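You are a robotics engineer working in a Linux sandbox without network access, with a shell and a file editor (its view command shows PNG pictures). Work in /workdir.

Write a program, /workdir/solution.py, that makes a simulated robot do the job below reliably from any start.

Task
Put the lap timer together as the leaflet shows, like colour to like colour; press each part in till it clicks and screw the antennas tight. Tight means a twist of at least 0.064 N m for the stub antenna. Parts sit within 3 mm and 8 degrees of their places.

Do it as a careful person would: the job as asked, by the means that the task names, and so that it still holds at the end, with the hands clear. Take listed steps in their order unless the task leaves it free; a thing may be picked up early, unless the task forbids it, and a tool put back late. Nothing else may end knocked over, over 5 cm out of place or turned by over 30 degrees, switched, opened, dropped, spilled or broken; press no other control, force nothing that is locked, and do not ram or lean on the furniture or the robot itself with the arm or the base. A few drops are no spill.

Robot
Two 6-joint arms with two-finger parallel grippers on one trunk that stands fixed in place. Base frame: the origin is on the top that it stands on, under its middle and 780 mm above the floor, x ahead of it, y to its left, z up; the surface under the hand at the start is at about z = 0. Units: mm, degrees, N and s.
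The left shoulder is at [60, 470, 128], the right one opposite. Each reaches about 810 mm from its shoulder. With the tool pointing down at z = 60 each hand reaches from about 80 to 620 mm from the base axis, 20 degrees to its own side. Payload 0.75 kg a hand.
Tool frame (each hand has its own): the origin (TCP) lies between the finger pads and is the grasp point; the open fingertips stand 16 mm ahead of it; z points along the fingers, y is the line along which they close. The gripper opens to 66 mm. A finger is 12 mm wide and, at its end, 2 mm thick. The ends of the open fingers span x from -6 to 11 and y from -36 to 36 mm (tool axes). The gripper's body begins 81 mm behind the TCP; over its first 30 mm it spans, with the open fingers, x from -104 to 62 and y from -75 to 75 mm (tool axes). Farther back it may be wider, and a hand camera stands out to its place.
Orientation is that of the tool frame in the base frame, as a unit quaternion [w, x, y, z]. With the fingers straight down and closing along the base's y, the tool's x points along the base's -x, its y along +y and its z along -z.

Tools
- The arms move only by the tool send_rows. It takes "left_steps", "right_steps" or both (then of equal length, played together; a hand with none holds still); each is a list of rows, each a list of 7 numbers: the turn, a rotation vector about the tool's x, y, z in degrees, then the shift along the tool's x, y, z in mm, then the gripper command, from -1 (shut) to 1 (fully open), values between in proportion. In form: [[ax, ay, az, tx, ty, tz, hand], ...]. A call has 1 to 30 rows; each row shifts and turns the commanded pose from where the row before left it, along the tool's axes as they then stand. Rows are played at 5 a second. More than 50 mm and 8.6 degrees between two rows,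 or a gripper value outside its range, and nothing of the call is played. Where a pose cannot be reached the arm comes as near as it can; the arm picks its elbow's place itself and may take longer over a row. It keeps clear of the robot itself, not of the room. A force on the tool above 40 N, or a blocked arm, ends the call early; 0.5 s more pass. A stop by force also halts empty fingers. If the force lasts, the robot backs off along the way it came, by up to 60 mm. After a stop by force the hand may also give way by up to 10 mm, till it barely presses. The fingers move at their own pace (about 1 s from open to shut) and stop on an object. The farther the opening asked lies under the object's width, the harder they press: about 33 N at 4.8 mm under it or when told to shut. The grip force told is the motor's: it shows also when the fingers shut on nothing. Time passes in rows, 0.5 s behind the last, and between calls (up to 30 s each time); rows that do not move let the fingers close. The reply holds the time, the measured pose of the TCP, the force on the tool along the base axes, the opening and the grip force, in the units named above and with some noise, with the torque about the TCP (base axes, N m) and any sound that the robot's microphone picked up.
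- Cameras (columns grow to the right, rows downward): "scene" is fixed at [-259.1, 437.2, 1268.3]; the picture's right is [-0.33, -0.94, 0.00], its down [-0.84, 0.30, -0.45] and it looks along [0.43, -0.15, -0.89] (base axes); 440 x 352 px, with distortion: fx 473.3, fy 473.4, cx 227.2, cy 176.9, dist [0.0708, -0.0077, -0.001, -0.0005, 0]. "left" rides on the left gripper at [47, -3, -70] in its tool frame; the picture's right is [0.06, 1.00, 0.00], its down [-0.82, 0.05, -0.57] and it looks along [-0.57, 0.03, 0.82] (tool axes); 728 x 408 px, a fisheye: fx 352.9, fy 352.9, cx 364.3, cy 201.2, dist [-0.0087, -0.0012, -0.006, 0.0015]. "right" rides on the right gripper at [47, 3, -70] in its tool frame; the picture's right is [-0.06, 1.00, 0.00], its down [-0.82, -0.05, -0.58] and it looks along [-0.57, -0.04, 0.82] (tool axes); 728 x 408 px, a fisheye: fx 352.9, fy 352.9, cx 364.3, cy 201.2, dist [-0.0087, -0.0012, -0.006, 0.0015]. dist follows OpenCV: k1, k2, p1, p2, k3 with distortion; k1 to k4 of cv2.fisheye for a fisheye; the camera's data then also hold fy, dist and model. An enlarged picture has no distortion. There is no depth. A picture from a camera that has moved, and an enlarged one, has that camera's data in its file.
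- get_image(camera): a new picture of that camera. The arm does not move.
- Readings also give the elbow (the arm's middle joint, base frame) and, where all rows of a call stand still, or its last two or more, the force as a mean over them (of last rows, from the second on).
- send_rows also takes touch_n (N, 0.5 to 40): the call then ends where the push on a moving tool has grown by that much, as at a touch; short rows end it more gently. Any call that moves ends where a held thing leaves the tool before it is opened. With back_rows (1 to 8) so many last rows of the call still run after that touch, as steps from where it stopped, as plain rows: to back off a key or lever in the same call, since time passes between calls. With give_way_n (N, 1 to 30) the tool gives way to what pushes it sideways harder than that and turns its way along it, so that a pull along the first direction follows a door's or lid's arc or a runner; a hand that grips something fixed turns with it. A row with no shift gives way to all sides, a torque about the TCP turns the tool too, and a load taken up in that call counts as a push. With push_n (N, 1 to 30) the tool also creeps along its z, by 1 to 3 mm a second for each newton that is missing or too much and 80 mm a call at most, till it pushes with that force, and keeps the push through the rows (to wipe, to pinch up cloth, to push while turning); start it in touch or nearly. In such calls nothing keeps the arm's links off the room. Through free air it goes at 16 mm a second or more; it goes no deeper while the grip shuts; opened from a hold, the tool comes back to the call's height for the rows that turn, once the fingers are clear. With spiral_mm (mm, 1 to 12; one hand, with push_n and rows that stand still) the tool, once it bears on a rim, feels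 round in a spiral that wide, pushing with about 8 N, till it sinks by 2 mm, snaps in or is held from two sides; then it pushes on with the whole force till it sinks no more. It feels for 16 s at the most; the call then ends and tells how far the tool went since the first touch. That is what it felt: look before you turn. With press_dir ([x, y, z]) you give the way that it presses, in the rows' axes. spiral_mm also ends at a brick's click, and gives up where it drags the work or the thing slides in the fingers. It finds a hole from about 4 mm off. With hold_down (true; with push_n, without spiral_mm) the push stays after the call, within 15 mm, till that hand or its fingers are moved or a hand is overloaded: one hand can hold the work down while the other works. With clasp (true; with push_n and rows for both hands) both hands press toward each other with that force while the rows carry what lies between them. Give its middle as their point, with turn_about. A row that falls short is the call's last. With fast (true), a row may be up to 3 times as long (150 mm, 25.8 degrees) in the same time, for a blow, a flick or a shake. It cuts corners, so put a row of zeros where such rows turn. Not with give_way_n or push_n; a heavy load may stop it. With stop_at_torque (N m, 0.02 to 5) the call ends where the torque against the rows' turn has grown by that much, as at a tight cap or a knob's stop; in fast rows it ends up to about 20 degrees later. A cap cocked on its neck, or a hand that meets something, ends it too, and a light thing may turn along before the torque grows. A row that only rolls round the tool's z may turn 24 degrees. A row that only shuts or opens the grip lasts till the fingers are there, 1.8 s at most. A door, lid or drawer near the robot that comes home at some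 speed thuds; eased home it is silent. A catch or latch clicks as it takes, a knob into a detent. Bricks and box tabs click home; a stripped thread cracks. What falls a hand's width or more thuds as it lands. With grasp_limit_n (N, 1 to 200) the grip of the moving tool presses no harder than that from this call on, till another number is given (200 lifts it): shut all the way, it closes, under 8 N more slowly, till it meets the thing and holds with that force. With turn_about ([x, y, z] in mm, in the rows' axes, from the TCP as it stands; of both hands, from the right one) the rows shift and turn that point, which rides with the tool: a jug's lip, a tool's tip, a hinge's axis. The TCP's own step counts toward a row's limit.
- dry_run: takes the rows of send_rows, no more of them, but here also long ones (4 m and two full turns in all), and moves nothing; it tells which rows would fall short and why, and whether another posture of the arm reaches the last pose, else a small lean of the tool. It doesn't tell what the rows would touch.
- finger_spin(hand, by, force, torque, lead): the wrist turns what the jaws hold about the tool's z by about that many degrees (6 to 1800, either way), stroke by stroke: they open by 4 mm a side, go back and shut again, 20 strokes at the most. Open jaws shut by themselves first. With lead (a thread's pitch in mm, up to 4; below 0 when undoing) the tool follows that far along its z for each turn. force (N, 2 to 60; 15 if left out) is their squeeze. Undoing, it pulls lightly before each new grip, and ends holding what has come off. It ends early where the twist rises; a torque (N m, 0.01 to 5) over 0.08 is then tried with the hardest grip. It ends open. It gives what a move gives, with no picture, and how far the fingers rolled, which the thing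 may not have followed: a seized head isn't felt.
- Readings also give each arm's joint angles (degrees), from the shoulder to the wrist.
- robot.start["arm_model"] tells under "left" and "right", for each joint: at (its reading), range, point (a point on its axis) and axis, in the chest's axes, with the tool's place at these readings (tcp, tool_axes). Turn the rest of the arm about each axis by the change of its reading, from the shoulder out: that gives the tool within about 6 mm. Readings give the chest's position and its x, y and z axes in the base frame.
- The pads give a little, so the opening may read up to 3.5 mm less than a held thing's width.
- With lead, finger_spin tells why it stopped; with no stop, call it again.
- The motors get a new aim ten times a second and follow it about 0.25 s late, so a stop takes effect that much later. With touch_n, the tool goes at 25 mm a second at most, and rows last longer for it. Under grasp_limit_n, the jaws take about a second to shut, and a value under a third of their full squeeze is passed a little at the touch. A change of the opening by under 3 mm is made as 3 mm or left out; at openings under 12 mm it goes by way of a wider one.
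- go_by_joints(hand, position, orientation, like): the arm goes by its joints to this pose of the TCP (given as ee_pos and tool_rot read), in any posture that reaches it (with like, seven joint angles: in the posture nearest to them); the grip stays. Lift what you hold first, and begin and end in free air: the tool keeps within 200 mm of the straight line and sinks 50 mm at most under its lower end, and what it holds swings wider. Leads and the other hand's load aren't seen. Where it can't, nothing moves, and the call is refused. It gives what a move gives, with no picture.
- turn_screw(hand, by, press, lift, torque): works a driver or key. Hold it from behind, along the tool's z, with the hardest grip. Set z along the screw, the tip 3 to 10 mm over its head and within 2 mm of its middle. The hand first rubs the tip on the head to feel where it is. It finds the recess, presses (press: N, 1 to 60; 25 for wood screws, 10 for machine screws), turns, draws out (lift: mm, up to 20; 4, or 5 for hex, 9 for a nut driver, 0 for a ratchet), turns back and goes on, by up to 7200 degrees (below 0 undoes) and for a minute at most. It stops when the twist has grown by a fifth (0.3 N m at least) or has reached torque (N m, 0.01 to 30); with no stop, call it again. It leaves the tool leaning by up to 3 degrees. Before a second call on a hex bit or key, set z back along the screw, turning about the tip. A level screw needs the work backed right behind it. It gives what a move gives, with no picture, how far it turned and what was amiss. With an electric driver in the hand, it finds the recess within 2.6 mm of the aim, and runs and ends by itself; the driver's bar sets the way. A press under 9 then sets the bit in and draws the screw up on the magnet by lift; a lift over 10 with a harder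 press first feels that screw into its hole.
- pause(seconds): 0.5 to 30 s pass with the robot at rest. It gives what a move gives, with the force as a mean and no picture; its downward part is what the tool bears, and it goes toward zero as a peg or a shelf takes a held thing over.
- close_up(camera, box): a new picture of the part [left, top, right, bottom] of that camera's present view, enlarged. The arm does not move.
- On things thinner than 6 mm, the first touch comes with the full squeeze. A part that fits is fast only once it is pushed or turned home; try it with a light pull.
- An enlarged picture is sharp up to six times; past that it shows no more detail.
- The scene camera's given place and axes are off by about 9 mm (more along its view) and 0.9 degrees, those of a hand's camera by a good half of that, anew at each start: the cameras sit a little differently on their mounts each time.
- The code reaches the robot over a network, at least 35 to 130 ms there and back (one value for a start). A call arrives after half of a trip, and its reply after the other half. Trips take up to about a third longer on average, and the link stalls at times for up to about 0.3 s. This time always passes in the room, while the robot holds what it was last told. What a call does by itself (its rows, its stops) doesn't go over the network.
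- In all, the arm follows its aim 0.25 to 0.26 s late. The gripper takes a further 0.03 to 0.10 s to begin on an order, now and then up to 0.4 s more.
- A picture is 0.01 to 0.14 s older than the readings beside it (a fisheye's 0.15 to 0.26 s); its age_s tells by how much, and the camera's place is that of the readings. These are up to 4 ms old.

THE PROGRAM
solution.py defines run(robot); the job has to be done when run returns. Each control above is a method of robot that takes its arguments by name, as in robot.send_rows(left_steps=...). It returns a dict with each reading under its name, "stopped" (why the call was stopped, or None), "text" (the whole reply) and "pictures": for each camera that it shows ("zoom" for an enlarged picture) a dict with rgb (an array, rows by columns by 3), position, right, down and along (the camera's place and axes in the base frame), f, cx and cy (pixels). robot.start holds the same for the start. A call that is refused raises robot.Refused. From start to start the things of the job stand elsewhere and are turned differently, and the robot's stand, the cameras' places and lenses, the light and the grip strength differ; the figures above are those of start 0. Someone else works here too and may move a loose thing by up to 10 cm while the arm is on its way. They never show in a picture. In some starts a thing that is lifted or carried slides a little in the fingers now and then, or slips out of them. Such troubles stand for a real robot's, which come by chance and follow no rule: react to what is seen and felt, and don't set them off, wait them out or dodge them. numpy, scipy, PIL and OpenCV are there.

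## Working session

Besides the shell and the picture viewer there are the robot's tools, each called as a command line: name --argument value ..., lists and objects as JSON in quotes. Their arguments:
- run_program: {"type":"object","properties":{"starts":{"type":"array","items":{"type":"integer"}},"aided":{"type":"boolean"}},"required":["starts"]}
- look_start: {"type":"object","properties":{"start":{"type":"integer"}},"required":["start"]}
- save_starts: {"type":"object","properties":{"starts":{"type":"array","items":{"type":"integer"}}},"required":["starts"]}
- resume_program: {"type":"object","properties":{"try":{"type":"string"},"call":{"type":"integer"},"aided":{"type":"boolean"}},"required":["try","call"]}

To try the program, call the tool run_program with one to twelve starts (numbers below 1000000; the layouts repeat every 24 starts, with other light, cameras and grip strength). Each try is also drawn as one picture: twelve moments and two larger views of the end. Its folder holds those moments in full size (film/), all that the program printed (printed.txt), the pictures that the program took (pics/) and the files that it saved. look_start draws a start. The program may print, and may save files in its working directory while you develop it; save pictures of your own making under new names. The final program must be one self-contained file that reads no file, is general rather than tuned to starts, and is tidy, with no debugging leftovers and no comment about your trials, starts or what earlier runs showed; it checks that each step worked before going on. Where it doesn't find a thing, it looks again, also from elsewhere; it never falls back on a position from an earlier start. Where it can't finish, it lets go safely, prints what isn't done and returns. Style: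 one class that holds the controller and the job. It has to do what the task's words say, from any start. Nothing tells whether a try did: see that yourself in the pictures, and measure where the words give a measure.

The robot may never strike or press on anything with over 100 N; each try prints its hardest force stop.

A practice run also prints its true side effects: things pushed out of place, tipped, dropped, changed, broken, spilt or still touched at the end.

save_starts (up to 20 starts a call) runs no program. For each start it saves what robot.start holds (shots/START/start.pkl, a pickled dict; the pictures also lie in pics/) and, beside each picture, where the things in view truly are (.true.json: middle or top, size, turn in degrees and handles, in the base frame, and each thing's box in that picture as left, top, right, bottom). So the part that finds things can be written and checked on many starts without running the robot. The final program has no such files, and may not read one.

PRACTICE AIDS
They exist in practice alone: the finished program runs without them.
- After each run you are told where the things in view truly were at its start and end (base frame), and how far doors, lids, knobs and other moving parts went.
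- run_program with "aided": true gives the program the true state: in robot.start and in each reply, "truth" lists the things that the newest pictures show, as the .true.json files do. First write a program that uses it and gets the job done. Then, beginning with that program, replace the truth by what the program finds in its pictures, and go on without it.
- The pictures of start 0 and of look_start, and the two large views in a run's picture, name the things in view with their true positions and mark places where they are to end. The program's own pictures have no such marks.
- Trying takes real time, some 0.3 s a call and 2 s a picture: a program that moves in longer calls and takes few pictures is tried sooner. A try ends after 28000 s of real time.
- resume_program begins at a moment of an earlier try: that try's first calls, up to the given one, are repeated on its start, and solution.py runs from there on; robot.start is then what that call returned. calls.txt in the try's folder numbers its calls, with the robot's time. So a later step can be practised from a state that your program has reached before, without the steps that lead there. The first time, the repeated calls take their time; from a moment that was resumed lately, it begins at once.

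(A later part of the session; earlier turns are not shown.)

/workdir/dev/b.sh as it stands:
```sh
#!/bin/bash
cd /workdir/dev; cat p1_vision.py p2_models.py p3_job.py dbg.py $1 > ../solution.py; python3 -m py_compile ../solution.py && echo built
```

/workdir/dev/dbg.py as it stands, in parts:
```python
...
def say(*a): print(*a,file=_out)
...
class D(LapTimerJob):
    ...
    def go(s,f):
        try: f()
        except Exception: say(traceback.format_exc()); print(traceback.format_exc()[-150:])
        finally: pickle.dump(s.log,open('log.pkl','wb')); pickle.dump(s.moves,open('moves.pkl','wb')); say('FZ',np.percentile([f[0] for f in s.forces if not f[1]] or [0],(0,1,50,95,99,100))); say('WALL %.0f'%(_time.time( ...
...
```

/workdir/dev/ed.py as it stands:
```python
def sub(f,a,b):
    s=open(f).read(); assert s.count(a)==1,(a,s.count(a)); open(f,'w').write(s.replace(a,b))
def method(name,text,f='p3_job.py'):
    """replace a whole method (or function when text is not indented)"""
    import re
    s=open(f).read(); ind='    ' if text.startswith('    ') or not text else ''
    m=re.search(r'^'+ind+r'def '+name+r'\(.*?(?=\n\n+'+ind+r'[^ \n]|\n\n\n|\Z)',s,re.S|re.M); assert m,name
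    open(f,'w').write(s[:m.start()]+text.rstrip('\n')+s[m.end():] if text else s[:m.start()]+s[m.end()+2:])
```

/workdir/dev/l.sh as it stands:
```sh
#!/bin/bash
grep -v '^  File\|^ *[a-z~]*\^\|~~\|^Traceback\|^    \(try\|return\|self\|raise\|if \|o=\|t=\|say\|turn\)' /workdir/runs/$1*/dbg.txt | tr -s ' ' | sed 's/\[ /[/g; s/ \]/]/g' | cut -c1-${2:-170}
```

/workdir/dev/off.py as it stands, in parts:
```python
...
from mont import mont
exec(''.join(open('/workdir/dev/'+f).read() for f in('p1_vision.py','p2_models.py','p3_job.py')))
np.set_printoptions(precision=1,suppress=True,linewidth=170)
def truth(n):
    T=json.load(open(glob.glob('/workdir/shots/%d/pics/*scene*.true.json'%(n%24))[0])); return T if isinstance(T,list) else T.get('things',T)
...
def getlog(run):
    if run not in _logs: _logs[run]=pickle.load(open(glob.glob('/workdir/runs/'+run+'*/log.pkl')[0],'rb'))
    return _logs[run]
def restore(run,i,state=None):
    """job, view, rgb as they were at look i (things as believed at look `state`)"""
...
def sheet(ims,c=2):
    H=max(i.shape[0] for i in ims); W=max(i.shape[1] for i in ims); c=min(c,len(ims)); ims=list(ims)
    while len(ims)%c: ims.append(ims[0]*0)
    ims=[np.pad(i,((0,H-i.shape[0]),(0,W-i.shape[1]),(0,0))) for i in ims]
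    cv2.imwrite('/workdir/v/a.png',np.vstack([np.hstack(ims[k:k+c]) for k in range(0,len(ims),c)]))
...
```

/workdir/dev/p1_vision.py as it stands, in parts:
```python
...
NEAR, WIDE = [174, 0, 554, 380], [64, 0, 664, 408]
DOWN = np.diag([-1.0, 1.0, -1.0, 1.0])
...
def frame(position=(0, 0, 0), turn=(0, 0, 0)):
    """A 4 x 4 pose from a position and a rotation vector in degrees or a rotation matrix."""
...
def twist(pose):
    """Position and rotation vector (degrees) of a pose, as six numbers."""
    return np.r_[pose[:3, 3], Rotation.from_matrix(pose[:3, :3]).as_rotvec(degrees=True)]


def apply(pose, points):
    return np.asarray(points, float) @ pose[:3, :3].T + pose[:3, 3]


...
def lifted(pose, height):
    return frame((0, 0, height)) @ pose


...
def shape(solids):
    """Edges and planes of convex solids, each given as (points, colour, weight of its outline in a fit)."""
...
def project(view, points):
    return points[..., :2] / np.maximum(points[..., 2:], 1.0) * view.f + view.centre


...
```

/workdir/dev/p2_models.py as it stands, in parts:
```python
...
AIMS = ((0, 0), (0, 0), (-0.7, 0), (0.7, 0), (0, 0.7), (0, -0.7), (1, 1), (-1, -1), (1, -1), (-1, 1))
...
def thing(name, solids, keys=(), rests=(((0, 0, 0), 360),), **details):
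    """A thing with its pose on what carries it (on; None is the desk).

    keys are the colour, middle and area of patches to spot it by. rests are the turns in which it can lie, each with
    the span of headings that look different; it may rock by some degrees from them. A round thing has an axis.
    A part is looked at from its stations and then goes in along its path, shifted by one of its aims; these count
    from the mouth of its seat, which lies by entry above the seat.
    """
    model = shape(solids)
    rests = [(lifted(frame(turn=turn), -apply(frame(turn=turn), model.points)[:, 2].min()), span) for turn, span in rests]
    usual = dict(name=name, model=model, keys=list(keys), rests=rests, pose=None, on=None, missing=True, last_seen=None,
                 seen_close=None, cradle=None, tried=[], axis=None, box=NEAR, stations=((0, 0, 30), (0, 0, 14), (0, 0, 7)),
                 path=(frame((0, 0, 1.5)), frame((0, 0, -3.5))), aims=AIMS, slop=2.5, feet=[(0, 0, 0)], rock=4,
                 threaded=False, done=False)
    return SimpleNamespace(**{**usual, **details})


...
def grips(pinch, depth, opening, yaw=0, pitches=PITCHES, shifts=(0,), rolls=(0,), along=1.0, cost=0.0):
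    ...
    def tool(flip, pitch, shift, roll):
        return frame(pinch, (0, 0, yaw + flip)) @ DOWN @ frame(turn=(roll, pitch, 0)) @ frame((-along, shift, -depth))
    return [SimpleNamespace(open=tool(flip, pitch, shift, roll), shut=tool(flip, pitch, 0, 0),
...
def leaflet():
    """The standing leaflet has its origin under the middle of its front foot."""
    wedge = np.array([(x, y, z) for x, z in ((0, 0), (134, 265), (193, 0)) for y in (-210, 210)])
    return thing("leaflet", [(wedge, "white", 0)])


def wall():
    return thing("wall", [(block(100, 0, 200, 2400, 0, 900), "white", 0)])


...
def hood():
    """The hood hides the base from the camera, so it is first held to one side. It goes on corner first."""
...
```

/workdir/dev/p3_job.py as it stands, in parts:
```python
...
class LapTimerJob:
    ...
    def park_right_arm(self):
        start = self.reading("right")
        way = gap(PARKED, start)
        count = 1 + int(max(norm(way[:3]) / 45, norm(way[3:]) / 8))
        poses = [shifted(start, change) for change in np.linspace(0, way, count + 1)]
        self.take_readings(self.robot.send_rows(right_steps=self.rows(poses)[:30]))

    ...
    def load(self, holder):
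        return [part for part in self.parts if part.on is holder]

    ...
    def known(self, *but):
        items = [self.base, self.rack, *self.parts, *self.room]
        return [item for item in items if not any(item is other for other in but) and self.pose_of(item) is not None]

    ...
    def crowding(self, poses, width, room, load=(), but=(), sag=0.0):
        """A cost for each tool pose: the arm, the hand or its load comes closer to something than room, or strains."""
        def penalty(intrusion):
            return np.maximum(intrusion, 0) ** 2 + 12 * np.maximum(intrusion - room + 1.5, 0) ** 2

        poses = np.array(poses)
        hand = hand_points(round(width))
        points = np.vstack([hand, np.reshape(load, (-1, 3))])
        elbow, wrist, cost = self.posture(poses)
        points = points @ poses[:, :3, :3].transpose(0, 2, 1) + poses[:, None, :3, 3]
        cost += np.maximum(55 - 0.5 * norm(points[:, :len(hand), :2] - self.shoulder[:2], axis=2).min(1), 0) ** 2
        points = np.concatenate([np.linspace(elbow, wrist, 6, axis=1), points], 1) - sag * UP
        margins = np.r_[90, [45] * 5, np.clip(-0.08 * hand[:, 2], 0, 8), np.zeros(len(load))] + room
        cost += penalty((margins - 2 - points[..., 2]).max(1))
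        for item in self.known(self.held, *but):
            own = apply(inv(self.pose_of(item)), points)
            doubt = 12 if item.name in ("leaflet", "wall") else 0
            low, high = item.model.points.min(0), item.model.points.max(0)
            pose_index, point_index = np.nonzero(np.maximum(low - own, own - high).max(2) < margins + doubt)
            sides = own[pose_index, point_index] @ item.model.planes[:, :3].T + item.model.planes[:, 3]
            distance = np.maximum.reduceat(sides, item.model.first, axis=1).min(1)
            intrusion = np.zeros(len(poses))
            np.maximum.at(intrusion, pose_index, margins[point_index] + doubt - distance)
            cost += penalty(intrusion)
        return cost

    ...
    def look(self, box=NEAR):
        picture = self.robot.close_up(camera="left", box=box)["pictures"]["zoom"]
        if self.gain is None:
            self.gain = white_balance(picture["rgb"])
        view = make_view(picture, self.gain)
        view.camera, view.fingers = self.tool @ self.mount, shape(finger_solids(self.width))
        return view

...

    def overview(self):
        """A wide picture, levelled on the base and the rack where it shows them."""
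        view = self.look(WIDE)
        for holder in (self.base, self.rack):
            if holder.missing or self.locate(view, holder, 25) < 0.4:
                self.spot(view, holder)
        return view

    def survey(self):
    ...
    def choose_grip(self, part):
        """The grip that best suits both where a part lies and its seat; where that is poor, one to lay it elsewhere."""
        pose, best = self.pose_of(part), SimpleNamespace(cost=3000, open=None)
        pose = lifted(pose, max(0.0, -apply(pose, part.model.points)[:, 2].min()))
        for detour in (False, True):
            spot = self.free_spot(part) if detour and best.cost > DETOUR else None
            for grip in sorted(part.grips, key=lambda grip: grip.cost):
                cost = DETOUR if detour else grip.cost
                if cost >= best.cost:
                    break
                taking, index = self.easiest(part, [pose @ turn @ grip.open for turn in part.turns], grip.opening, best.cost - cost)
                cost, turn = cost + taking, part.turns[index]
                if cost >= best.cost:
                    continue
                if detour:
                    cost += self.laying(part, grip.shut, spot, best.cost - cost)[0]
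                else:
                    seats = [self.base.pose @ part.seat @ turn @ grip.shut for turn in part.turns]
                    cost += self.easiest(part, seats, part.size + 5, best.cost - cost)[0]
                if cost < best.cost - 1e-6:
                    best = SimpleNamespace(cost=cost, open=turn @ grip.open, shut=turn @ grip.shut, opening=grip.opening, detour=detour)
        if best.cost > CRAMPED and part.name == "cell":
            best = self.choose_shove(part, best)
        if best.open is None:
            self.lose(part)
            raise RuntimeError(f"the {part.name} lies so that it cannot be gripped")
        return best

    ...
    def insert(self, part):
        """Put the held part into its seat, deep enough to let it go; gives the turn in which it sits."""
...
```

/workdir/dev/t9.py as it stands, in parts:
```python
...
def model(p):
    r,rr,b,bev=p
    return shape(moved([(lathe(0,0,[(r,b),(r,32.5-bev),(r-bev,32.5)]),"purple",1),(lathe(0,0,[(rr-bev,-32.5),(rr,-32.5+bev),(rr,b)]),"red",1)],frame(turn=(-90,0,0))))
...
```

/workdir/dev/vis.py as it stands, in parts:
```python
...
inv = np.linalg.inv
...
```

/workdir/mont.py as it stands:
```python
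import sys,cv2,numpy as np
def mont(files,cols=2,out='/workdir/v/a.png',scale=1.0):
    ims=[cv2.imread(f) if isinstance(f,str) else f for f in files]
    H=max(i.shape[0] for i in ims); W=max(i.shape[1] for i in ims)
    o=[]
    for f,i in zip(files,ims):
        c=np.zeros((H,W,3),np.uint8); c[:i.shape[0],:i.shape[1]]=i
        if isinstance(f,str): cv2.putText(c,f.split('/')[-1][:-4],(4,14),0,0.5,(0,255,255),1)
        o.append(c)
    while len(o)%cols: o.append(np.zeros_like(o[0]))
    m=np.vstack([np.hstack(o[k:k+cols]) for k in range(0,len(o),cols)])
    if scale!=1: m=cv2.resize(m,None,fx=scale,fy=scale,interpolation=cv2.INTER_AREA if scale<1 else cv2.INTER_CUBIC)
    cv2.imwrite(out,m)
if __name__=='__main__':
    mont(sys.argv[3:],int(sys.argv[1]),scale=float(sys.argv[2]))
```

```bash
cd /workdir/dev && grep -h '^room' /workdir/runs/04[246]*/dbg.txt | sed 's/array//g' | cut -c1-80 | paste - - | head -16; ./l.sh 046_start1 150 | awk '/===== cell/{f=1} /===== hood/{f=0} f' | grep -v 'travelled' | head -70; cat > x5.py <<'E'
def run(robot):
    j=D(robot)
    def f():
        j.park_right_arm(); j.survey(); j.look()
        say(twist(j.hood.pose)); j.choose_grip(j.hood)
    j.go(f)
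E
./b.sh x5.py
```

```text
room [([350., 640.,  92.]), ([490., 304.,   6.])]	room [([350., 637.,  87.]), ([440., 392.,  -8.])]
room [([350., 640.,  94.]), ([475., 328.,  -2.])]	room [([350., 640.,  91.]), ([460., 256.,  -4.])]
room [([350., 640.,  93.]), ([485., 344.,  12.])]	room [([350., 643.,  90.]), ([465., 328.,   8.])]
room [([350., 634.,  86.]), ([495., 240.,  -4.])]	room [([350., 634.,  89.]), ([480., 352.,  -6.])]
room [([350., 646.,  90.]), ([485., 288.,  16.])]	room [([350., 643.,  94.]), ([495., 312.,   4.])]
room [([350., 637.,  87.]), ([485., 344.,   6.])]	room [([350., 640.,  90.]), ([460., 256.,  -4.])]
room [([350., 640.,  92.]), ([490., 304.,   6.])]	room [([350., 643.,  90.]), ([460., 256.,  -4.])]
room [([350., 643.,  92.]), ([480., 344.,  12.])]	room [([350., 643.,  89.]), ([470., 328.,   8.])]
room [([350., 631.,  86.]), ([490., 240.,  -4.])]	room [([350., 643.,  91.]), ([490., 304.,  -8.])]
room [([350., 640.,  90.]), ([430., 368.,  -2.])]	room [([350., 631.,  90.]), ([455., 384.,  -6.])]
room [([350., 637.,  94.]), ([495., 304.,   6.])]	room [([350., 628.,  92.]), ([465., 360.,   6.])]
room [([350., 640.,  86.]), ([485., 344.,   6.])]	room [([350., 643.,  94.]), ([475., 312.,  -2.])]
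room [([350., 643.,  89.]), ([415., 184.,   0.])]	room [([350., 649.,  86.]), ([470., 384.,   4.])]
room [([350., 640.,  90.]), ([465., 376.,  -4.])]	room [([350., 634.,  90.]), ([480., 224.,   4.])]
===== cell #299 p84
 grip cost 23 tool [268. 108.3 32. 0.1 -0.3 7.] open 40 0.2s
 p84 base 0.74 215 [306.2 298.6 -4.7] lean [0.2 -2.4] rise -1.5 
 p84 rack 0.68 466 [240.9 94. -4.8] lean [0.4 -2.3] rise -1.7 
 p85 seek cell 0.97 [266.4 101.3 20.2 2. -0.4 -82.9] 0s
 grip cost 36 tool [265.1 101. 31.2 2.3 1.6 -172.9] open 40 0.1s
 p86 sight 0.98/225 [266.4 101.9 18.3 2.1 -0.5 -83.1]
 p87 sight 0.92/266 [266.3 101.4 18.5 3. -1.2 -83.]
 p88 sight 0.90/314 [266.7 100.9 19.1 3. -1.3 -82.9]
 reached [0.5 0.6 -0.7]
 grip #312 t 473.8 tool [265.2 100.9 28.8 4.4 1.6 -173.] F [0.49, -1.38, 4.91] T [0.12, 0.17, 0.04] w 16.8 elb 322.1
 p89 base 0.70 217 [289. 297.1 -4.8] lean [0.4 0.1] rise 1.4 
 held 0.62 0.64/13 [-1.3 -0.1 -9.4 0.2 0.2 90.1] miss [6.2 2.8 33.7] h 34.6
 p90 base 0.62 189 [290.1 295.8 -5.] lean [0.3 -0.2] rise 2.2 
 held 0.66 0.66/13 [-1.3 -0.1 -9.3 0.7 0.7 90.1] miss [-1.4 0.2 14.9] h 15.1
 p91 base 0.60 178 [290.5 295.3 -5.1] lean [0.3 -0.3] rise 2.2 
 held 0.63 0.63/13 [-1.3 0.1 -9.3 0.7 0.7 90.4] miss [0.2 0.6 7.2] h 7.2
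 peck from [-0.5 -1.4 3.1] #327
 p92 base 0.57 138 [290.6 295.4 -5.3] lean [0.4 -0.4] rise 1.7 multi 0.57 
 held 0.64 0.64/13 [-1.3 0. -9.3 0.7 0.7 90.3] miss [0.8 -0.9 -4.8] h -4.4
 before #331 t 500.9 tool [243.5 337. 42.1 -1.1 -1.5 -95.5] F [-3.0, -4.0, 1.4] T [-0.15, -0.17, 0.11] w 16.8 elb 472.7
 ! call 332 ['heard: snap', "stopped in row 16: touch"]
 pushed #333 t 507.3 tool [242.9 337.1 33. -0.8 -2.3 -95.4] F [-1.1, 0.87, 5.4] T [0.08, 0.02, -0.04] w 16.8 elb 470.0
 p93 base 0.66 271 [289.8 296.8 -5.2] lean [0.8 -0.6] rise 1.2 
 seat 0.99 287 [-51.3 39.5 24.8 2.6 -0. -0.] off 1.4
===== cell #337 p94
 grip cost 42 tool [239.8 96.5 32.1 -2. -0.1 -172.9] open 27 0.2s
 p94 base 0.23 349 [289.8 296.8 -5.2] lean [0.2 -1.2] rise -3.7 multi 0.14 FAILED
 p94 seek base 0.68 [308.6 299.3 -0.3 0.3 -0.7 -5.5] 9s
 p94 base 0.68 348 [307.1 298.7 -5.5] lean [-0.5 -1.1] rise -1.6 
 p94 rack 0.67 495 [244.4 92.9 -5.3] lean [0.7 -2.4] rise -1.5 multi 0.55 
 p95 seek cell 0.00 None 0s
 p95 seek cell 0.00 None 0s
TROUBLE the cell is not where it was
===== cell #342 p96
 p96 base 0.77 463 [306.3 300.2 -5.] lean [0. -1.7] rise -2.7 
 p96 rack 0.70 692 [240.2 94.5 -4.9] lean [0. -1.8] rise -2.6 
 p96 seek cell 0.74 [440.7 22.4 8. 0.2 0.1 47.9] 0s
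 grip cost 25 tool [439.8 23.3 18.9 -4.4 -11.2 -42.] open 40 0.1s
 p97 base 1.00 0 [306.3 300.2 -5.] lean [0. -1.8] rise -2.6 
 p97 rack 0.66 288 [246.6 102.1 -4.2] lean [2.1 -2.8] rise 5.3 
 p98 seek cell 0.95 [453.5 32. 12.6 -1.4 -1.1 47.4] 0s
 grip cost 26 tool [452.3 33. 23.6 -4.7 -13.2 -42.4] open 40 0.1s
 p99 sight 0.97/339 [451.2 31.7 12.9 0.1 -0.4 47.5]
 p100 sight 0.97/416 [450.3 30.9 13.7 0.1 -0.4 47.5]
 p101 sight 0.94/489 [448.9 30.4 13.6 0. -0.5 47.3]
 p102 sight 0.94/482 [449.1 30.2 13.7 -0.1 -0.5 47.5]
 reached [-0.7 -0.1 -0.6]
 grip #361 t 552.1 tool [448.8 30.5 23.3 -4.1 -11.8 -42.5] F [-3.23, 3.51, 1.88] T [-0.25, -0.21, 0.0] w 16.8 elb 274.1
 p103 base 0.64 169 [295.3 294.4 -5.3] lean [0.6 -1.1] rise -0.2 
 held 0.80 0.80/5 [-1.7 0. -9.1 10.1 10.1 89.6] miss [-7.1 2.7 24.6] h 25.3
 p104 base 0.62 159 [295.5 295. -5.4] lean [0.6 -1.3] rise -0.2 
 held 0.79 0.79/5 [-1.8 -0. -8.8 10.6 10.6 89.7] miss [0.4 -0.2 14.6] h 14.9
 p105 base 0.59 160 [295.4 294.4 -5.3] lean [0.6 -1.4] rise -0.3 multi 0.59 
 held 0.80 0.80/5 [-1.8 -0. -8.8 10.5 10.5 89.6] miss [0. 0. 7.2] h 7.3
 peck from [0.1 -1.9 5.1] #376
 p106 base 0.54 146 [295.3 294.6 -5.3] lean [0.5 -1.5] rise -0.2 multi 0.54 
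 held 0.15 0.72/13 SLID[0.1 -0. -1. -0.1 18.5 -0.4] [-1.8 -0. -7.5 24.6 24.5 88.] miss [2.9 -0.9 0.9] h 10.2
 BEARS [-2.4, 3.4, 15.2] #383
 peck from [1.1 -1.5 5.7] #383
 ! call 385 ['heard: pop']
 p107 base 0.08 192 [295.3 294.6 -5.3] lean [0.5 -1.5] rise -0.2 multi 0.08 FAILED
 p107 seek base 0.57 [295.7 287.7 1.7 -1.2 -1.6 -5.5] 7s
 held 0.08 0.74/64 SLID[0.1 -0.1 -0.2 0.2 18.3 0.2] [-1.4 -0.1 -6.9 38.8 38.8 84.1] miss [0.3 2.3 2.3] h 12.3
 BEARS [1.6, -4.6, 20.2] #388
 peck from [5.9 1.6 6.1] #388
 p108 base 0.33 314 [294.4 288.8 -5.5] lean [0.2 0.4] rise -1.1 multi 0.09 FAILED
 p108 seek base 0.28 [299.3 279.3 1.3 -0.8 -1.1 -5.7] 8s
 held 0.05 0.37/64 FAILED
SET DOWN
built
```

run_program --starts '[48]' --aided true

```text
start 48: the program ran to its end; ended at 23 s after 11 calls; force stops 0; side effects: none; picture: runs/048_start48/film.png
truly, at the start (base frame, mm): red receiver card middle [207.0, 48.0, 24.0], turned -91.0 degrees; yellow receiver card middle [209.0, 140.0, 24.0], turned -91.0 degrees; green receiver card middle [206.0, 2.0, 24.0], turned -91.0 degrees; blue receiver card middle [208.0, 94.0, 24.0], turned -91.0 degrees; processor card middle [254.0, 112.0, 24.0], turned -91.0 degrees; round beeper middle [148.0, -3.0, 11.0], turned 21.0 degrees; purple cell middle [345.0, 155.0, 22.0], turned 111.0 degrees; purple cell middle [166.0, 174.0, 9.0], turned -117.0 degrees; timer hood middle [314.0, 584.0, 32.0], turned 0.0 degrees; stub antenna middle [369.0, 137.0, 39.0], turned -91.0 degrees; stub antenna middle [368.0, 91.0, 39.0], turned -91.0 degrees; stub antenna middle [367.0, 45.0, 39.0], turned -91.0 degrees; stub antenna middle [366.0, -1.0, 39.0], turned -91.0 degrees; charger start key middle [501.0, -473.0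, 42.0], slid to -0.0 (shut 0.0, open 2.0); charger mode dial middle [509.0, -534.0, 49.0], turned to 0.0 degrees (shut 0.0, open 270.0); charging tile middle [409.0, -498.0, 3.0], turned -90.0 degrees
truly, at the end (base frame, mm): red receiver card middle [207.0, 48.0, 24.0], turned -91.0 degrees; yellow receiver card middle [209.0, 140.0, 24.0], turned -91.0 degrees; green receiver card middle [206.0, 2.0, 24.0], turned -91.0 degrees; blue receiver card middle [208.0, 94.0, 24.0], turned -91.0 degrees; processor card middle [254.0, 112.0, 24.0], turned -91.0 degrees; round beeper middle [148.0, -3.0, 11.0], turned 21.0 degrees; purple cell middle [345.0, 155.0, 22.0], turned 111.0 degrees; purple cell middle [166.0, 174.0, 9.0], turned -117.0 degrees; timer hood middle [314.0, 584.0, 32.0], turned 0.0 degrees; stub antenna middle [369.0, 137.0, 39.0], turned -91.0 degrees; stub antenna middle [368.0, 91.0, 39.0], turned -91.0 degrees; stub antenna middle [367.0, 45.0, 39.0], turned -91.0 degrees; stub antenna middle [366.0, -1.0, 39.0], turned -91.0 degrees; timer leaflet middle [509.0, 182.0, 133.0], turned -89.0 degrees; spare motor middle [312.0, -453.0, 20.0], turned -35.0 degrees; spare motor middle [305.0, -497.0, 20.0], turned -110.0 degrees
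truly, parts that move: charger start key slides from 0 (shut) to 2 (open) mm: -0 at the start, -0 to -0 on the way, -0 at the end; charger mode dial turns from 0 (shut) to 270 (open) degrees: 0 at the start, 0 to 0 on the way, 0 at the end
```

```bash
cd /workdir/dev && ./l.sh 048_start48 150; cat > t31.py <<'E'
from off import *
ims=[]
log=getlog('048_start48'); n=len(log)-1
for i in range(n):
    if log[i]['pic']['rgb'].size and cv2.imdecode(log[i]['pic']['rgb'],1).shape[1]>800:
        j,v,rgb=restore('048_start48',i,n)
        im=cv2.convertScaleAbs(rgb[...,::-1],alpha=1.2).copy()
        w=j.room[1].pose
        for q in project(v,apply(inv(v.camera)@w,[(0,y,0) for y in range(-300,301,10)])): cv2.circle(im,tuple(int(a) for a in q),3,(0,0,255),-1)
        ims.append(cv2.resize(im,None,fx=0.55,fy=0.55))
sheet(ims[:2],2)
E
python3 t31.py
```

```text
mount 0.93 [-1.6 1.3 1.8 -0.3 -0.2 -0.3]
 p1 seek base 0.77 [290.3 294.7 1.3 1. 0.3 -1.] 1s
 p1 base 0.76 688 [291.6 290. -1.] lean [-0.9 -0.5] rise -2.8 
 p1 seek rack 0.57 [278.1 71.9 2.2 0. 0.5 -2.] 5s
 p1 rack 0.55 427 [280.4 71.9 -2.] lean [-0.8 -1.] rise -4.3 multi 0.55 
 p2 base 0.73 450 [299.9 293.1 -1.2] lean [0.1 -0.6] rise -2.9 
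 p2 rack 0.62 411 [286.5 73. -2.6] lean [0. -0.7] rise -2.7 
 p3 base 0.82 677 [302.8 294.9 -1.] lean [0.2 -0.9] rise -3.3 
 p3 rack 0.52 511 [288.7 74.9 -1.9] lean [0. -0.8] rise -3.0 multi 0.52 
 p4 base 0.78 515 [302.3 297. -0.6] lean [0.4 -1.1] rise -2.4 
 p4 rack 0.56 360 [289.1 78.1 -1.4] lean [0.4 -0.3] rise 5.7 multi 0.42 
 p4 seek beeper 0.49 [264.6 125.4 23.9 -120.7 13. 120.7] 2s
 p4 seek beeper 0.96 [146.8 5.3 -1.3 0. 0. 0.2] 1s
 p4 seek beeper 1.00 [149.6 6.7 -0.6 -0. 0. -0.3] 1s
 p4 seek beeper 0.28 [320.8 284.3 27.6 0.8 90. -0.8] 0s
 p4 seek cell 0.90 [339.2 156.1 22.2 0. 0.2 -160.1] 0s
 p4 seek cell 0.83 [343. 156.6 22.8 -0.2 -0.9 -160.7] 0s
 p4 seek cell 0.81 [346.3 157.1 23.3 -0.5 0. -159.4] 0s
 p4 seek cell 0.88 [347.1 164.3 25.3 0.4 -0.9 -159.6] 0s
 p4 seek cell 0.00 None 0s
 p4 seek cell 0.73 [167.6 181. 8.4 0.6 -0.1 -28.6] 0s
 p4 seek cell 0.80 [168.3 183.5 5.3 -0.3 0.2 -27.6] 0s
 p4 seek cell 0.00 None 0s
 p4 seek hood 0.93 [316.1 584.6 -5.8 0.5 0.9 88.8] 0s
 p4 seek hood 0.27 [305.8 586.1 -0.3 -1.1 1. 85.9] 0s
 p4 seek hood 0.00 None 0s
 p4 seek hood 0.00 None 0s
room [array([350., 640., 90.]), array([415., 184., 0.])]
[316.1 584.6 -5.8 0.5 0.9 88.8]
 grip cost 2227 tool [319. 565. 57.6 6.8 10.8 -1.2] open 66 4.8s
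FZ [-7. -6.9 -0.4 5.5 5.9 6.]
WALL 50 {'send_rows': 14, 'close_up': 16} cpu 20 calls 11 pics 6 t 15.7Traceback (most recent call last):
  File "/workdir/dev/t31.py", line 11, in <module>
    sheet(ims[:2],2)
    ~~~~~^^^^^^^^^^^
  File "/workdir/dev/off.py", line 46, in sheet
    H=max(i.shape[0] for i in ims); W=max(i.shape[1] for i in ims); c=min(c,len(ims)); ims=list(ims)
ValueError: max() iterable argument is empty
```

View /workdir/v/a.png

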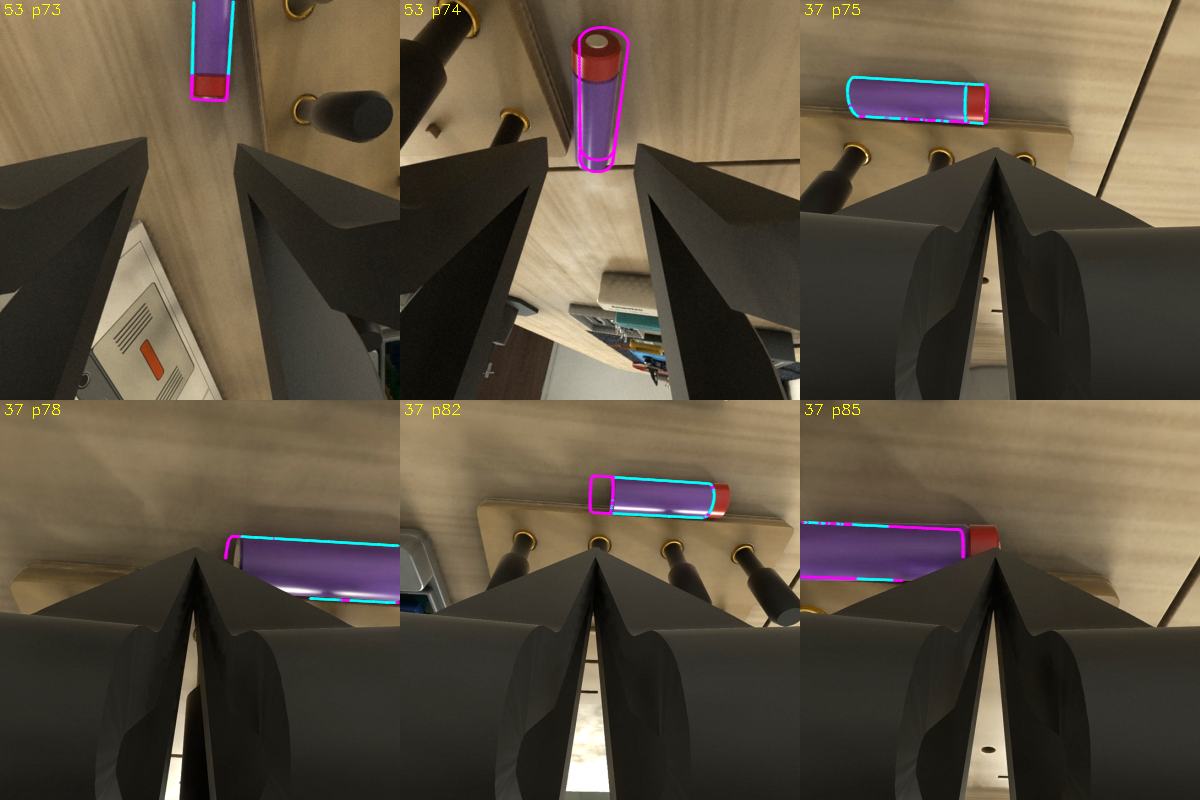

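```bash
cd /workdir/runs/047_start49; ls | head; ls pics | wc -l; ls pics | sed -n 1,6p; sed -n 1,4p calls.txt | cut -c1-200; grep -n "touch_n" calls.txt | cut -c1-130 | head -20
```

```text
calls.txt
film
film.png
pics
printed.txt
solution.py
356
000_left.json
000_left.png
000_right.json
000_right.png
000_scene.json
000_scene.png
1 3.5 s send_rows
2 5.0 s send_rows
3 5.1 s close_up
4 5.7 s close_up
```

```bash
cd /workdir/runs/047_start49; cat > /workdir/dev/t34.py <<'E'
import json,glob,sys,numpy as np
fs=sorted(glob.glob(sys.argv[1]+'/pics/*zoom*.json'))
for k,f in enumerate(fs[int(sys.argv[2]):int(sys.argv[3])]):
    d=json.load(open(f)); print(f.split('/')[-1][:3],np.round(d['position']).astype(int),end='; ')
E
python3 /workdir/dev/t34.py . 56 112
```

```text
246 [300 176 161]; 250 [311 259 146]; 253 [308 258 132]; 255 [309 258 124]; 258 [309 257 114]; 265 [295 256 159]; 268 [312 115 195]; 269 [312 115 195]; 272 [310 105 160]; 274 [311 105 129]; 280 [311 105 106]; 286 [243 388 149]; 289 [236 385 136]; 291 [235 384 128]; 301 [237 387 116]; 308 [233 389 150]; 312 [387  80 162]; 313 [387  80 162]; 316 [395  75 141]; 318 [401  72 106]; 322 [412 125 270]; 324 [458  87 188]; 325 [458  87 188]; 329 [458  93 121]; 331 [465  86  89]; 338 [471  79  66]; 345 [234 335 126]; 347 [239 332 113]; 349 [239 333 105]; 359 [236 340  92]; 361 [238 342  87]; 364 [237 340  75]; 370 [432 508  83]; 380 [405 481 187]; 381 [405 481 187]; 384 [392 480 142]; 386 [395 482 114]; 390 [395 484  89]; 396 [237 300 152]; 398 [243 306 137]; 400 [241 307 128]; 408 [241 309 114]; 415 [237 314 149]; 418 [256 562 224]; 419 [256 562 224]; 422 [254 558 191]; 424 [254 552 160]; 427 [252 552 135]; 432 [253 553 138]; 440 [189 317 208]; 443 [273 341 213]; 445 [273 342 164]; 447 [271 344 166]; 458 [278 344 154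]; 461 [276 345 153]; 467 [275 341 186]; 
```

```bash
cd /workdir/runs/047_start49; python3 - <<'E'
import cv2,glob,numpy as np
ims=[]
for n in (338,345,349,359,361,364):
    im=cv2.imread(glob.glob('pics/%03d*zoom*.png'%n)[0]); im=cv2.resize(cv2.convertScaleAbs(im,alpha=1.4)[:620],None,fx=0.56,fy=0.56,interpolation=cv2.INTER_AREA); cv2.putText(im,str(n),(3,14),0,0.5,(0,255,255),1); ims.append(im)
cv2.imwrite('/workdir/v/a.png',np.vstack([np.hstack(ims[:3]),np.hstack(ims[3:])]))
E
```

```text
(no output)
```

View /workdir/v/a.png

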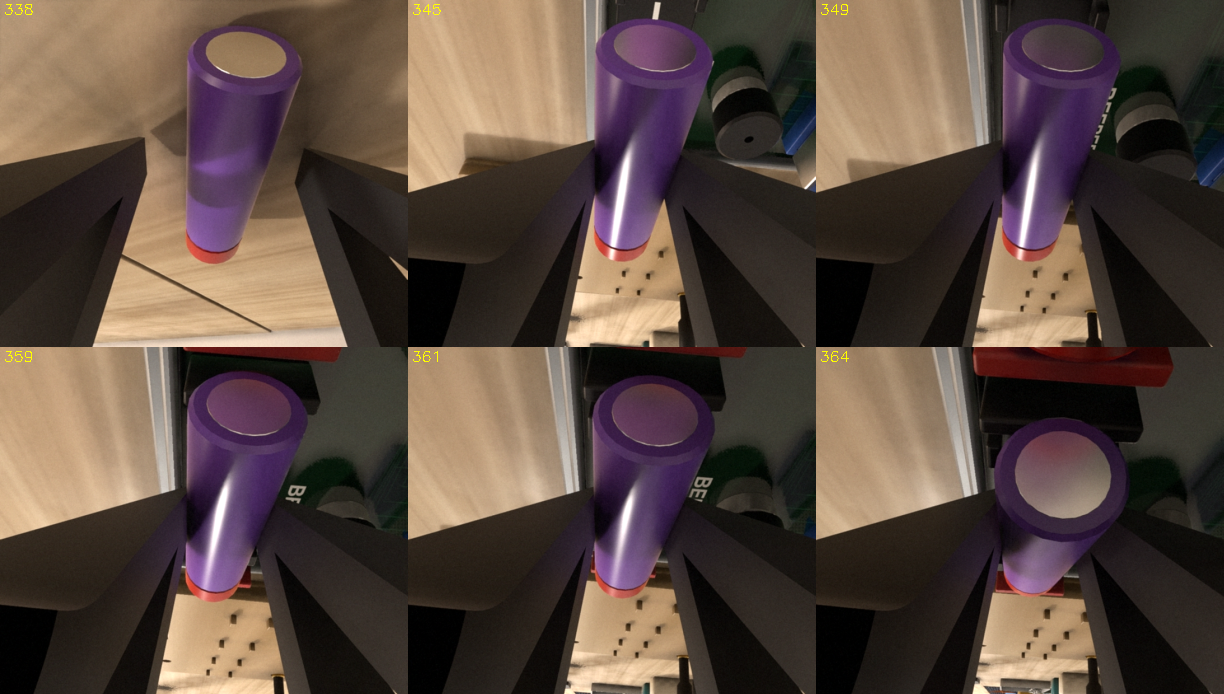

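```bash
cd /workdir/dev && cat > e.py <<'E'
from ed import *
sub('p2_models.py','''        return frame(pinch, (0, 0, yaw + flip)) @ DOWN @ frame(turn=(roll, pitch, 0)) @ frame((-along, shift, -depth))''',
'''        offset = (-along, shift, -depth - 0.02 * abs(shift * roll))
        return frame(pinch, (0, 0, yaw + flip)) @ DOWN @ frame(turn=(roll, pitch, 0)) @ frame(offset)''')
sub('p2_models.py','''    usual = dict(name=name, model=model, keys=list(keys), rests=rests, pose=None, on=None, missing=True, last_seen=None,
                 seen_close=None, cradle=None, tried=[], axis=None, box=NEAR, stations=((0, 0, 30), (0, 0, 14), (0, 0, 7)),
                 path=(frame((0, 0, 1.5)), frame((0, 0, -3.5))), aims=AIMS, slop=2.5, feet=[(0, 0, 0)], rock=4,
                 threaded=False, done=False)''','''    usual = dict(name=name, model=model, keys=list(keys), rests=rests, rock=4, axis=None, berth=0, cradle=None,
                 pose=None, on=None, missing=True, last_seen=None, seen_close=None, tried=[], done=False,
                 box=NEAR, stations=((0, 0, 30), (0, 0, 14), (0, 0, 7)), path=(frame((0, 0, 1.5)), frame((0, 0, -3.5))),
                 aims=AIMS, slop=2.5, feet=[(0, 0, 0)], threaded=False)''')
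sub('p2_models.py','''[(wedge, "white", 0)])''','''[(wedge, "white", 0)], berth=12)''')
sub('p2_models.py','''0, 900), "white", 0)])''','''0, 900), "white", 0)], berth=7)''')
sub('p2_models.py','''A round thing has an axis.
''','''A round thing has an axis.
    berth is the extra room that the hand leaves to a thing whose place is only roughly known.
''')
sub('p3_job.py','''            doubt = 12 if item.name in ("leaflet", "wall") else 0
''','')
sub('p3_job.py','''< margins + doubt)''','''< margins + item.berth)''')
sub('p3_job.py','''margins[point_index] + doubt - distance)''','''margins[point_index] + item.berth - distance)''')
sub('p3_job.py','''        pose = lifted(pose, max(0.0, -apply(pose, part.model.points)[:, 2].min()))
''','''        pose = lifted(pose, max(0.0, -apply(pose, part.model.points)[:, 2].min()))
        self.make_room(apply(pose, part.model.points))
''')
sub('p3_job.py','''    def overview(self):''','''    def make_room(self, points):
        """Set the wall and the leaflet back where they seem to cut into the points of a part."""
        for item in self.room[1:]:
            planes = item.model.planes
            depth = -(apply(inv(item.pose), points) @ planes[:, :3].T + planes[:, 3] - 1e3 * (planes[:, 2] < -0.9)).max(1).min()
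            item.pose = item.pose @ frame((np.clip(depth, 0, 15), 0, 0))

    def overview(self):''')
E
python3 e.py; python3 - <<'E'
import sys; sys.path.insert(0,'/workdir/dev')
from off import *
for t in truth(0):
    if any(k in t['name'] for k in ('leaflet','rack','base','hood','cell')): print({k:v for k,v in t.items() if k!='box'})
E
ls /workdir/dev/*.py | tr '\n' ' '; grep -l "choose_grip" t*.py
```

```text
{'name': 'purple cell', 'centre': [345.0, 155.0, 22.0], 'size': [65.0, 18.0, 18.0], 'yaw': 111.0, 'tilt': 90, 'foot_top_z': [13.0, 31.0]}
{'name': 'purple cell', 'centre': [166.0, 174.0, 9.0], 'size': [65.0, 18.0, 18.0], 'yaw': -117.0, 'tilt': 0, 'foot_top_z': [0.0, 18.0]}
{'name': 'timer hood', 'centre': [314.0, 584.0, 32.0], 'size': [172.0, 114.0, 64.0], 'yaw': 0.0, 'tilt': 0, 'foot_top_z': [0.0, 64.0]}
{'name': 'timer parts rack', 'centre': [286.0, 69.0, 10.0], 'size': [190.0, 203.0, 19.0], 'yaw': -91.0, 'tilt': 0, 'foot_top_z': [0.0, 19.0]}
{'name': 'timer base', 'centre': [297.0, 290.0, 18.0], 'size': [172.0, 150.0, 36.0], 'yaw': -90.0, 'tilt': 0, 'foot_top_z': [0.0, 36.0]}
/workdir/dev/ana1.py /workdir/dev/arm.py /workdir/dev/cal.py /workdir/dev/cal_base.py /workdir/dev/cal_base2.py /workdir/dev/cal_f3.py /workdir/dev/cal_f4.py /workdir/dev/cal_fing.py /workdir/dev/cal_fing2.py /workdir/dev/cal_misc.py /workdir/dev/cal_rack.py /workdir/dev/ctl0.py /workdir/dev/dbg.py /workdir/dev/dbg0.py /workdir/dev/dry.py /workdir/dev/dry2.py /workdir/dev/e.py /workdir/dev/e1.py /workdir/dev/e2.py /workdir/dev/e3.py /workdir/dev/e4.py /workdir/dev/e5.py /workdir/dev/e6.py /workdir/dev/e7.py /workdir/dev/e8.py /workdir/dev/ed.py /workdir/dev/job0.py /workdir/dev/lib.py /workdir/dev/mine.py /workdir/dev/mine2.py /workdir/dev/models.py /workdir/dev/off.py /workdir/dev/ortho.py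 /workdir/dev/p1_vision.py /workdir/dev/p2_models.py /workdir/dev/p3_job.py /workdir/dev/p3_v1.py /workdir/dev/pecks.py /workdir/dev/show.py /workdir/dev/t.py /workdir/dev/t10.py /workdir/dev/t11.py /workdir/dev/t12.py /workdir/dev/t13.py /workdir/dev/t14.py /workdir/dev/t15.py /workdir/dev/t16.py /workdir/dev/t17.py /workdir/dev/t18.py /workdir/dev/t19.py /workdir/dev/t2.py /workdir/dev/t20.py /workdir/dev/t21.py /workdir/dev/t3.py /workdir/dev/t30.py /workdir/dev/t31.py /workdir/dev/t32.py /workdir/dev/t33.py /workdir/dev/t34.py /workdir/dev/t4.py /workdir/dev/t5.py /workdir/dev/t6.py /workdir/dev/t7.py /workdir/dev/t8.py /workdir/dev/t9.py /workdir/dev/vis.py /workdir/dev/x1.py /workdir/dev/x2.py /workdir/dev/x3.py /workdir/dev/x4.py /workdir/dev/x5.py /workdir/dev/x6.py /workdir/dev/x_head.py t14.py
t18.py
```

```bash
cd /workdir/dev && cat t18.py; sed -n 1,30p t14.py
```

```text
from t14 import *
def sl(t): return '%s slant %.0f to %.0f yaw %.0f'%(t[:3,3],angle(t[:3,2],-UP),np.degrees(np.arctan2(-t[1,2],-t[0,2])),heading(t@DOWN))
for run,i,k in (('036_start37',79,7),('036_start37',82,7),('036_start37',90,7),('036_start33',60,6),('036_start35',50,5),('036_start30',52,5)):
    j,v,rgb=restore(run,i); p=j.parts[k]
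    for _ in range(4):
        t=time.time(); g=j.choose_grip(p); tool=j.pose_of(p)@g.open
        print(run,i,'tilt %.0f cost %.0f'%(angle(j.pose_of(p)[:3,2],UP),g.cost),'SHOVE %s'%g.shove[:2,3] if not g.opening else 'DETOUR' if g.detour else '',sl(tool),'open',g.opening,'|',clear(j,p,tool,g.opening),'%.1fs'%(time.time()-t),flush=True)
        if not g.opening: j.put(p,g.shove@p.pose)
        elif g.detour:
            c,lay=j.laying(p,g.shut,j.free_spot(p)); print('   lay %.0f'%c,sl(lay)); j.put(p,lay@inv(g.shut))
        else: break
"""planner on the true layouts"""
from off import *
def world(n):
    T=truth(n); j=LapTimerJob(Fake(0,[])); g=lambda k:[t for t in T if k in t['name']]
    A=np.array([t['centre'] for t in g('antenna')])[:,:2]; d=unit(A[np.argmax(A[:,1])]-A[np.argmin(A[:,1])]); yaw=np.degrees(np.arctan2(d[1],d[0]))-90
    j.rack.pose=frame((*A.mean(0),0),(0,0,yaw))@frame((-79.5,0,0))
    j.base.pose=frame((347 if n%24 in(5,19,22) else 297,290,0))
    h=g('hood')[0]; j.hood.pose=frame((*h['centre'][:2],0),(0,0,h['yaw']-90))
    b=g('beeper')[0]; B=j.parts[5]
    B.pose=frame(b['centre'],(0,0,b['yaw']))@frame(turn=(b['tilt'],0,0))@frame((0,0,-11))
    for c,t in zip(j.parts[6:8],g('purple')):
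        lean=np.degrees(np.arcsin((t['centre'][2]-9)/32.5)) if 12<t['centre'][2]<20 else 0
        c.pose=frame(t['centre'],(0,0,t['yaw']-90))@frame(turn=(lean,0,0))
        if lean and min(abs(apply(inv(j.rack.pose)@c.pose,(0,32,0))[1]),999)>abs(apply(inv(j.rack.pose)@c.pose,(0,-32,0))[1]): c.pose=frame(t['centre'],(0,0,t['yaw']-90))@frame(turn=(-lean,0,0))
    L=[t for f in glob.glob('/workdir/shots/%d/pics/*.true.json'%(n%24)) for t in (lambda T:T if isinstance(T,list) else T['things'])(json.load(open(f))) if 'leaflet' in t['name']]
    w=wall(); w.pose=frame((350,650,0),(0,0,90)); j.room.append(w)
    if L: l=leaflet(); l.pose=frame((*L[0]['centre'][:2],0),(0,0,wrap(2*(L[0]['yaw']-90))/2))@frame((-96,0,0)); j.room.append(l)
    return j
def clear(j,part,tool,width):
    H=hand_points(round(width)); P=apply(tool,H); out=[('desk',P[:,2].min(),H[P[:,2].argmin(),2])]
    for it in j.known(part):
        d=np.maximum.reduceat(apply(inv(j.pose_of(it)),P)@it.model.planes[:,:3].T+it.model.planes[:,3],it.model.first,axis=1).min(1)
        out.append((it.name[:4],d.min(),H[d.argmin(),2]))
    return ' '.join('%s %.1f@%d'%o for o in sorted(out,key=lambda o:o[1])[:3] if o[1]<9)
if __name__=='__main__':
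  print(len(hand_points(40)))
  for n in map(int,sys.argv[1:]) if sys.argv[1:] else range(24):
    j=world(n)
    for k,p in enumerate(j.parts):
        t=time.time(); g=j.choose_grip(p); dt=time.time()-t; tool=j.pose_of(p)@g.open
```

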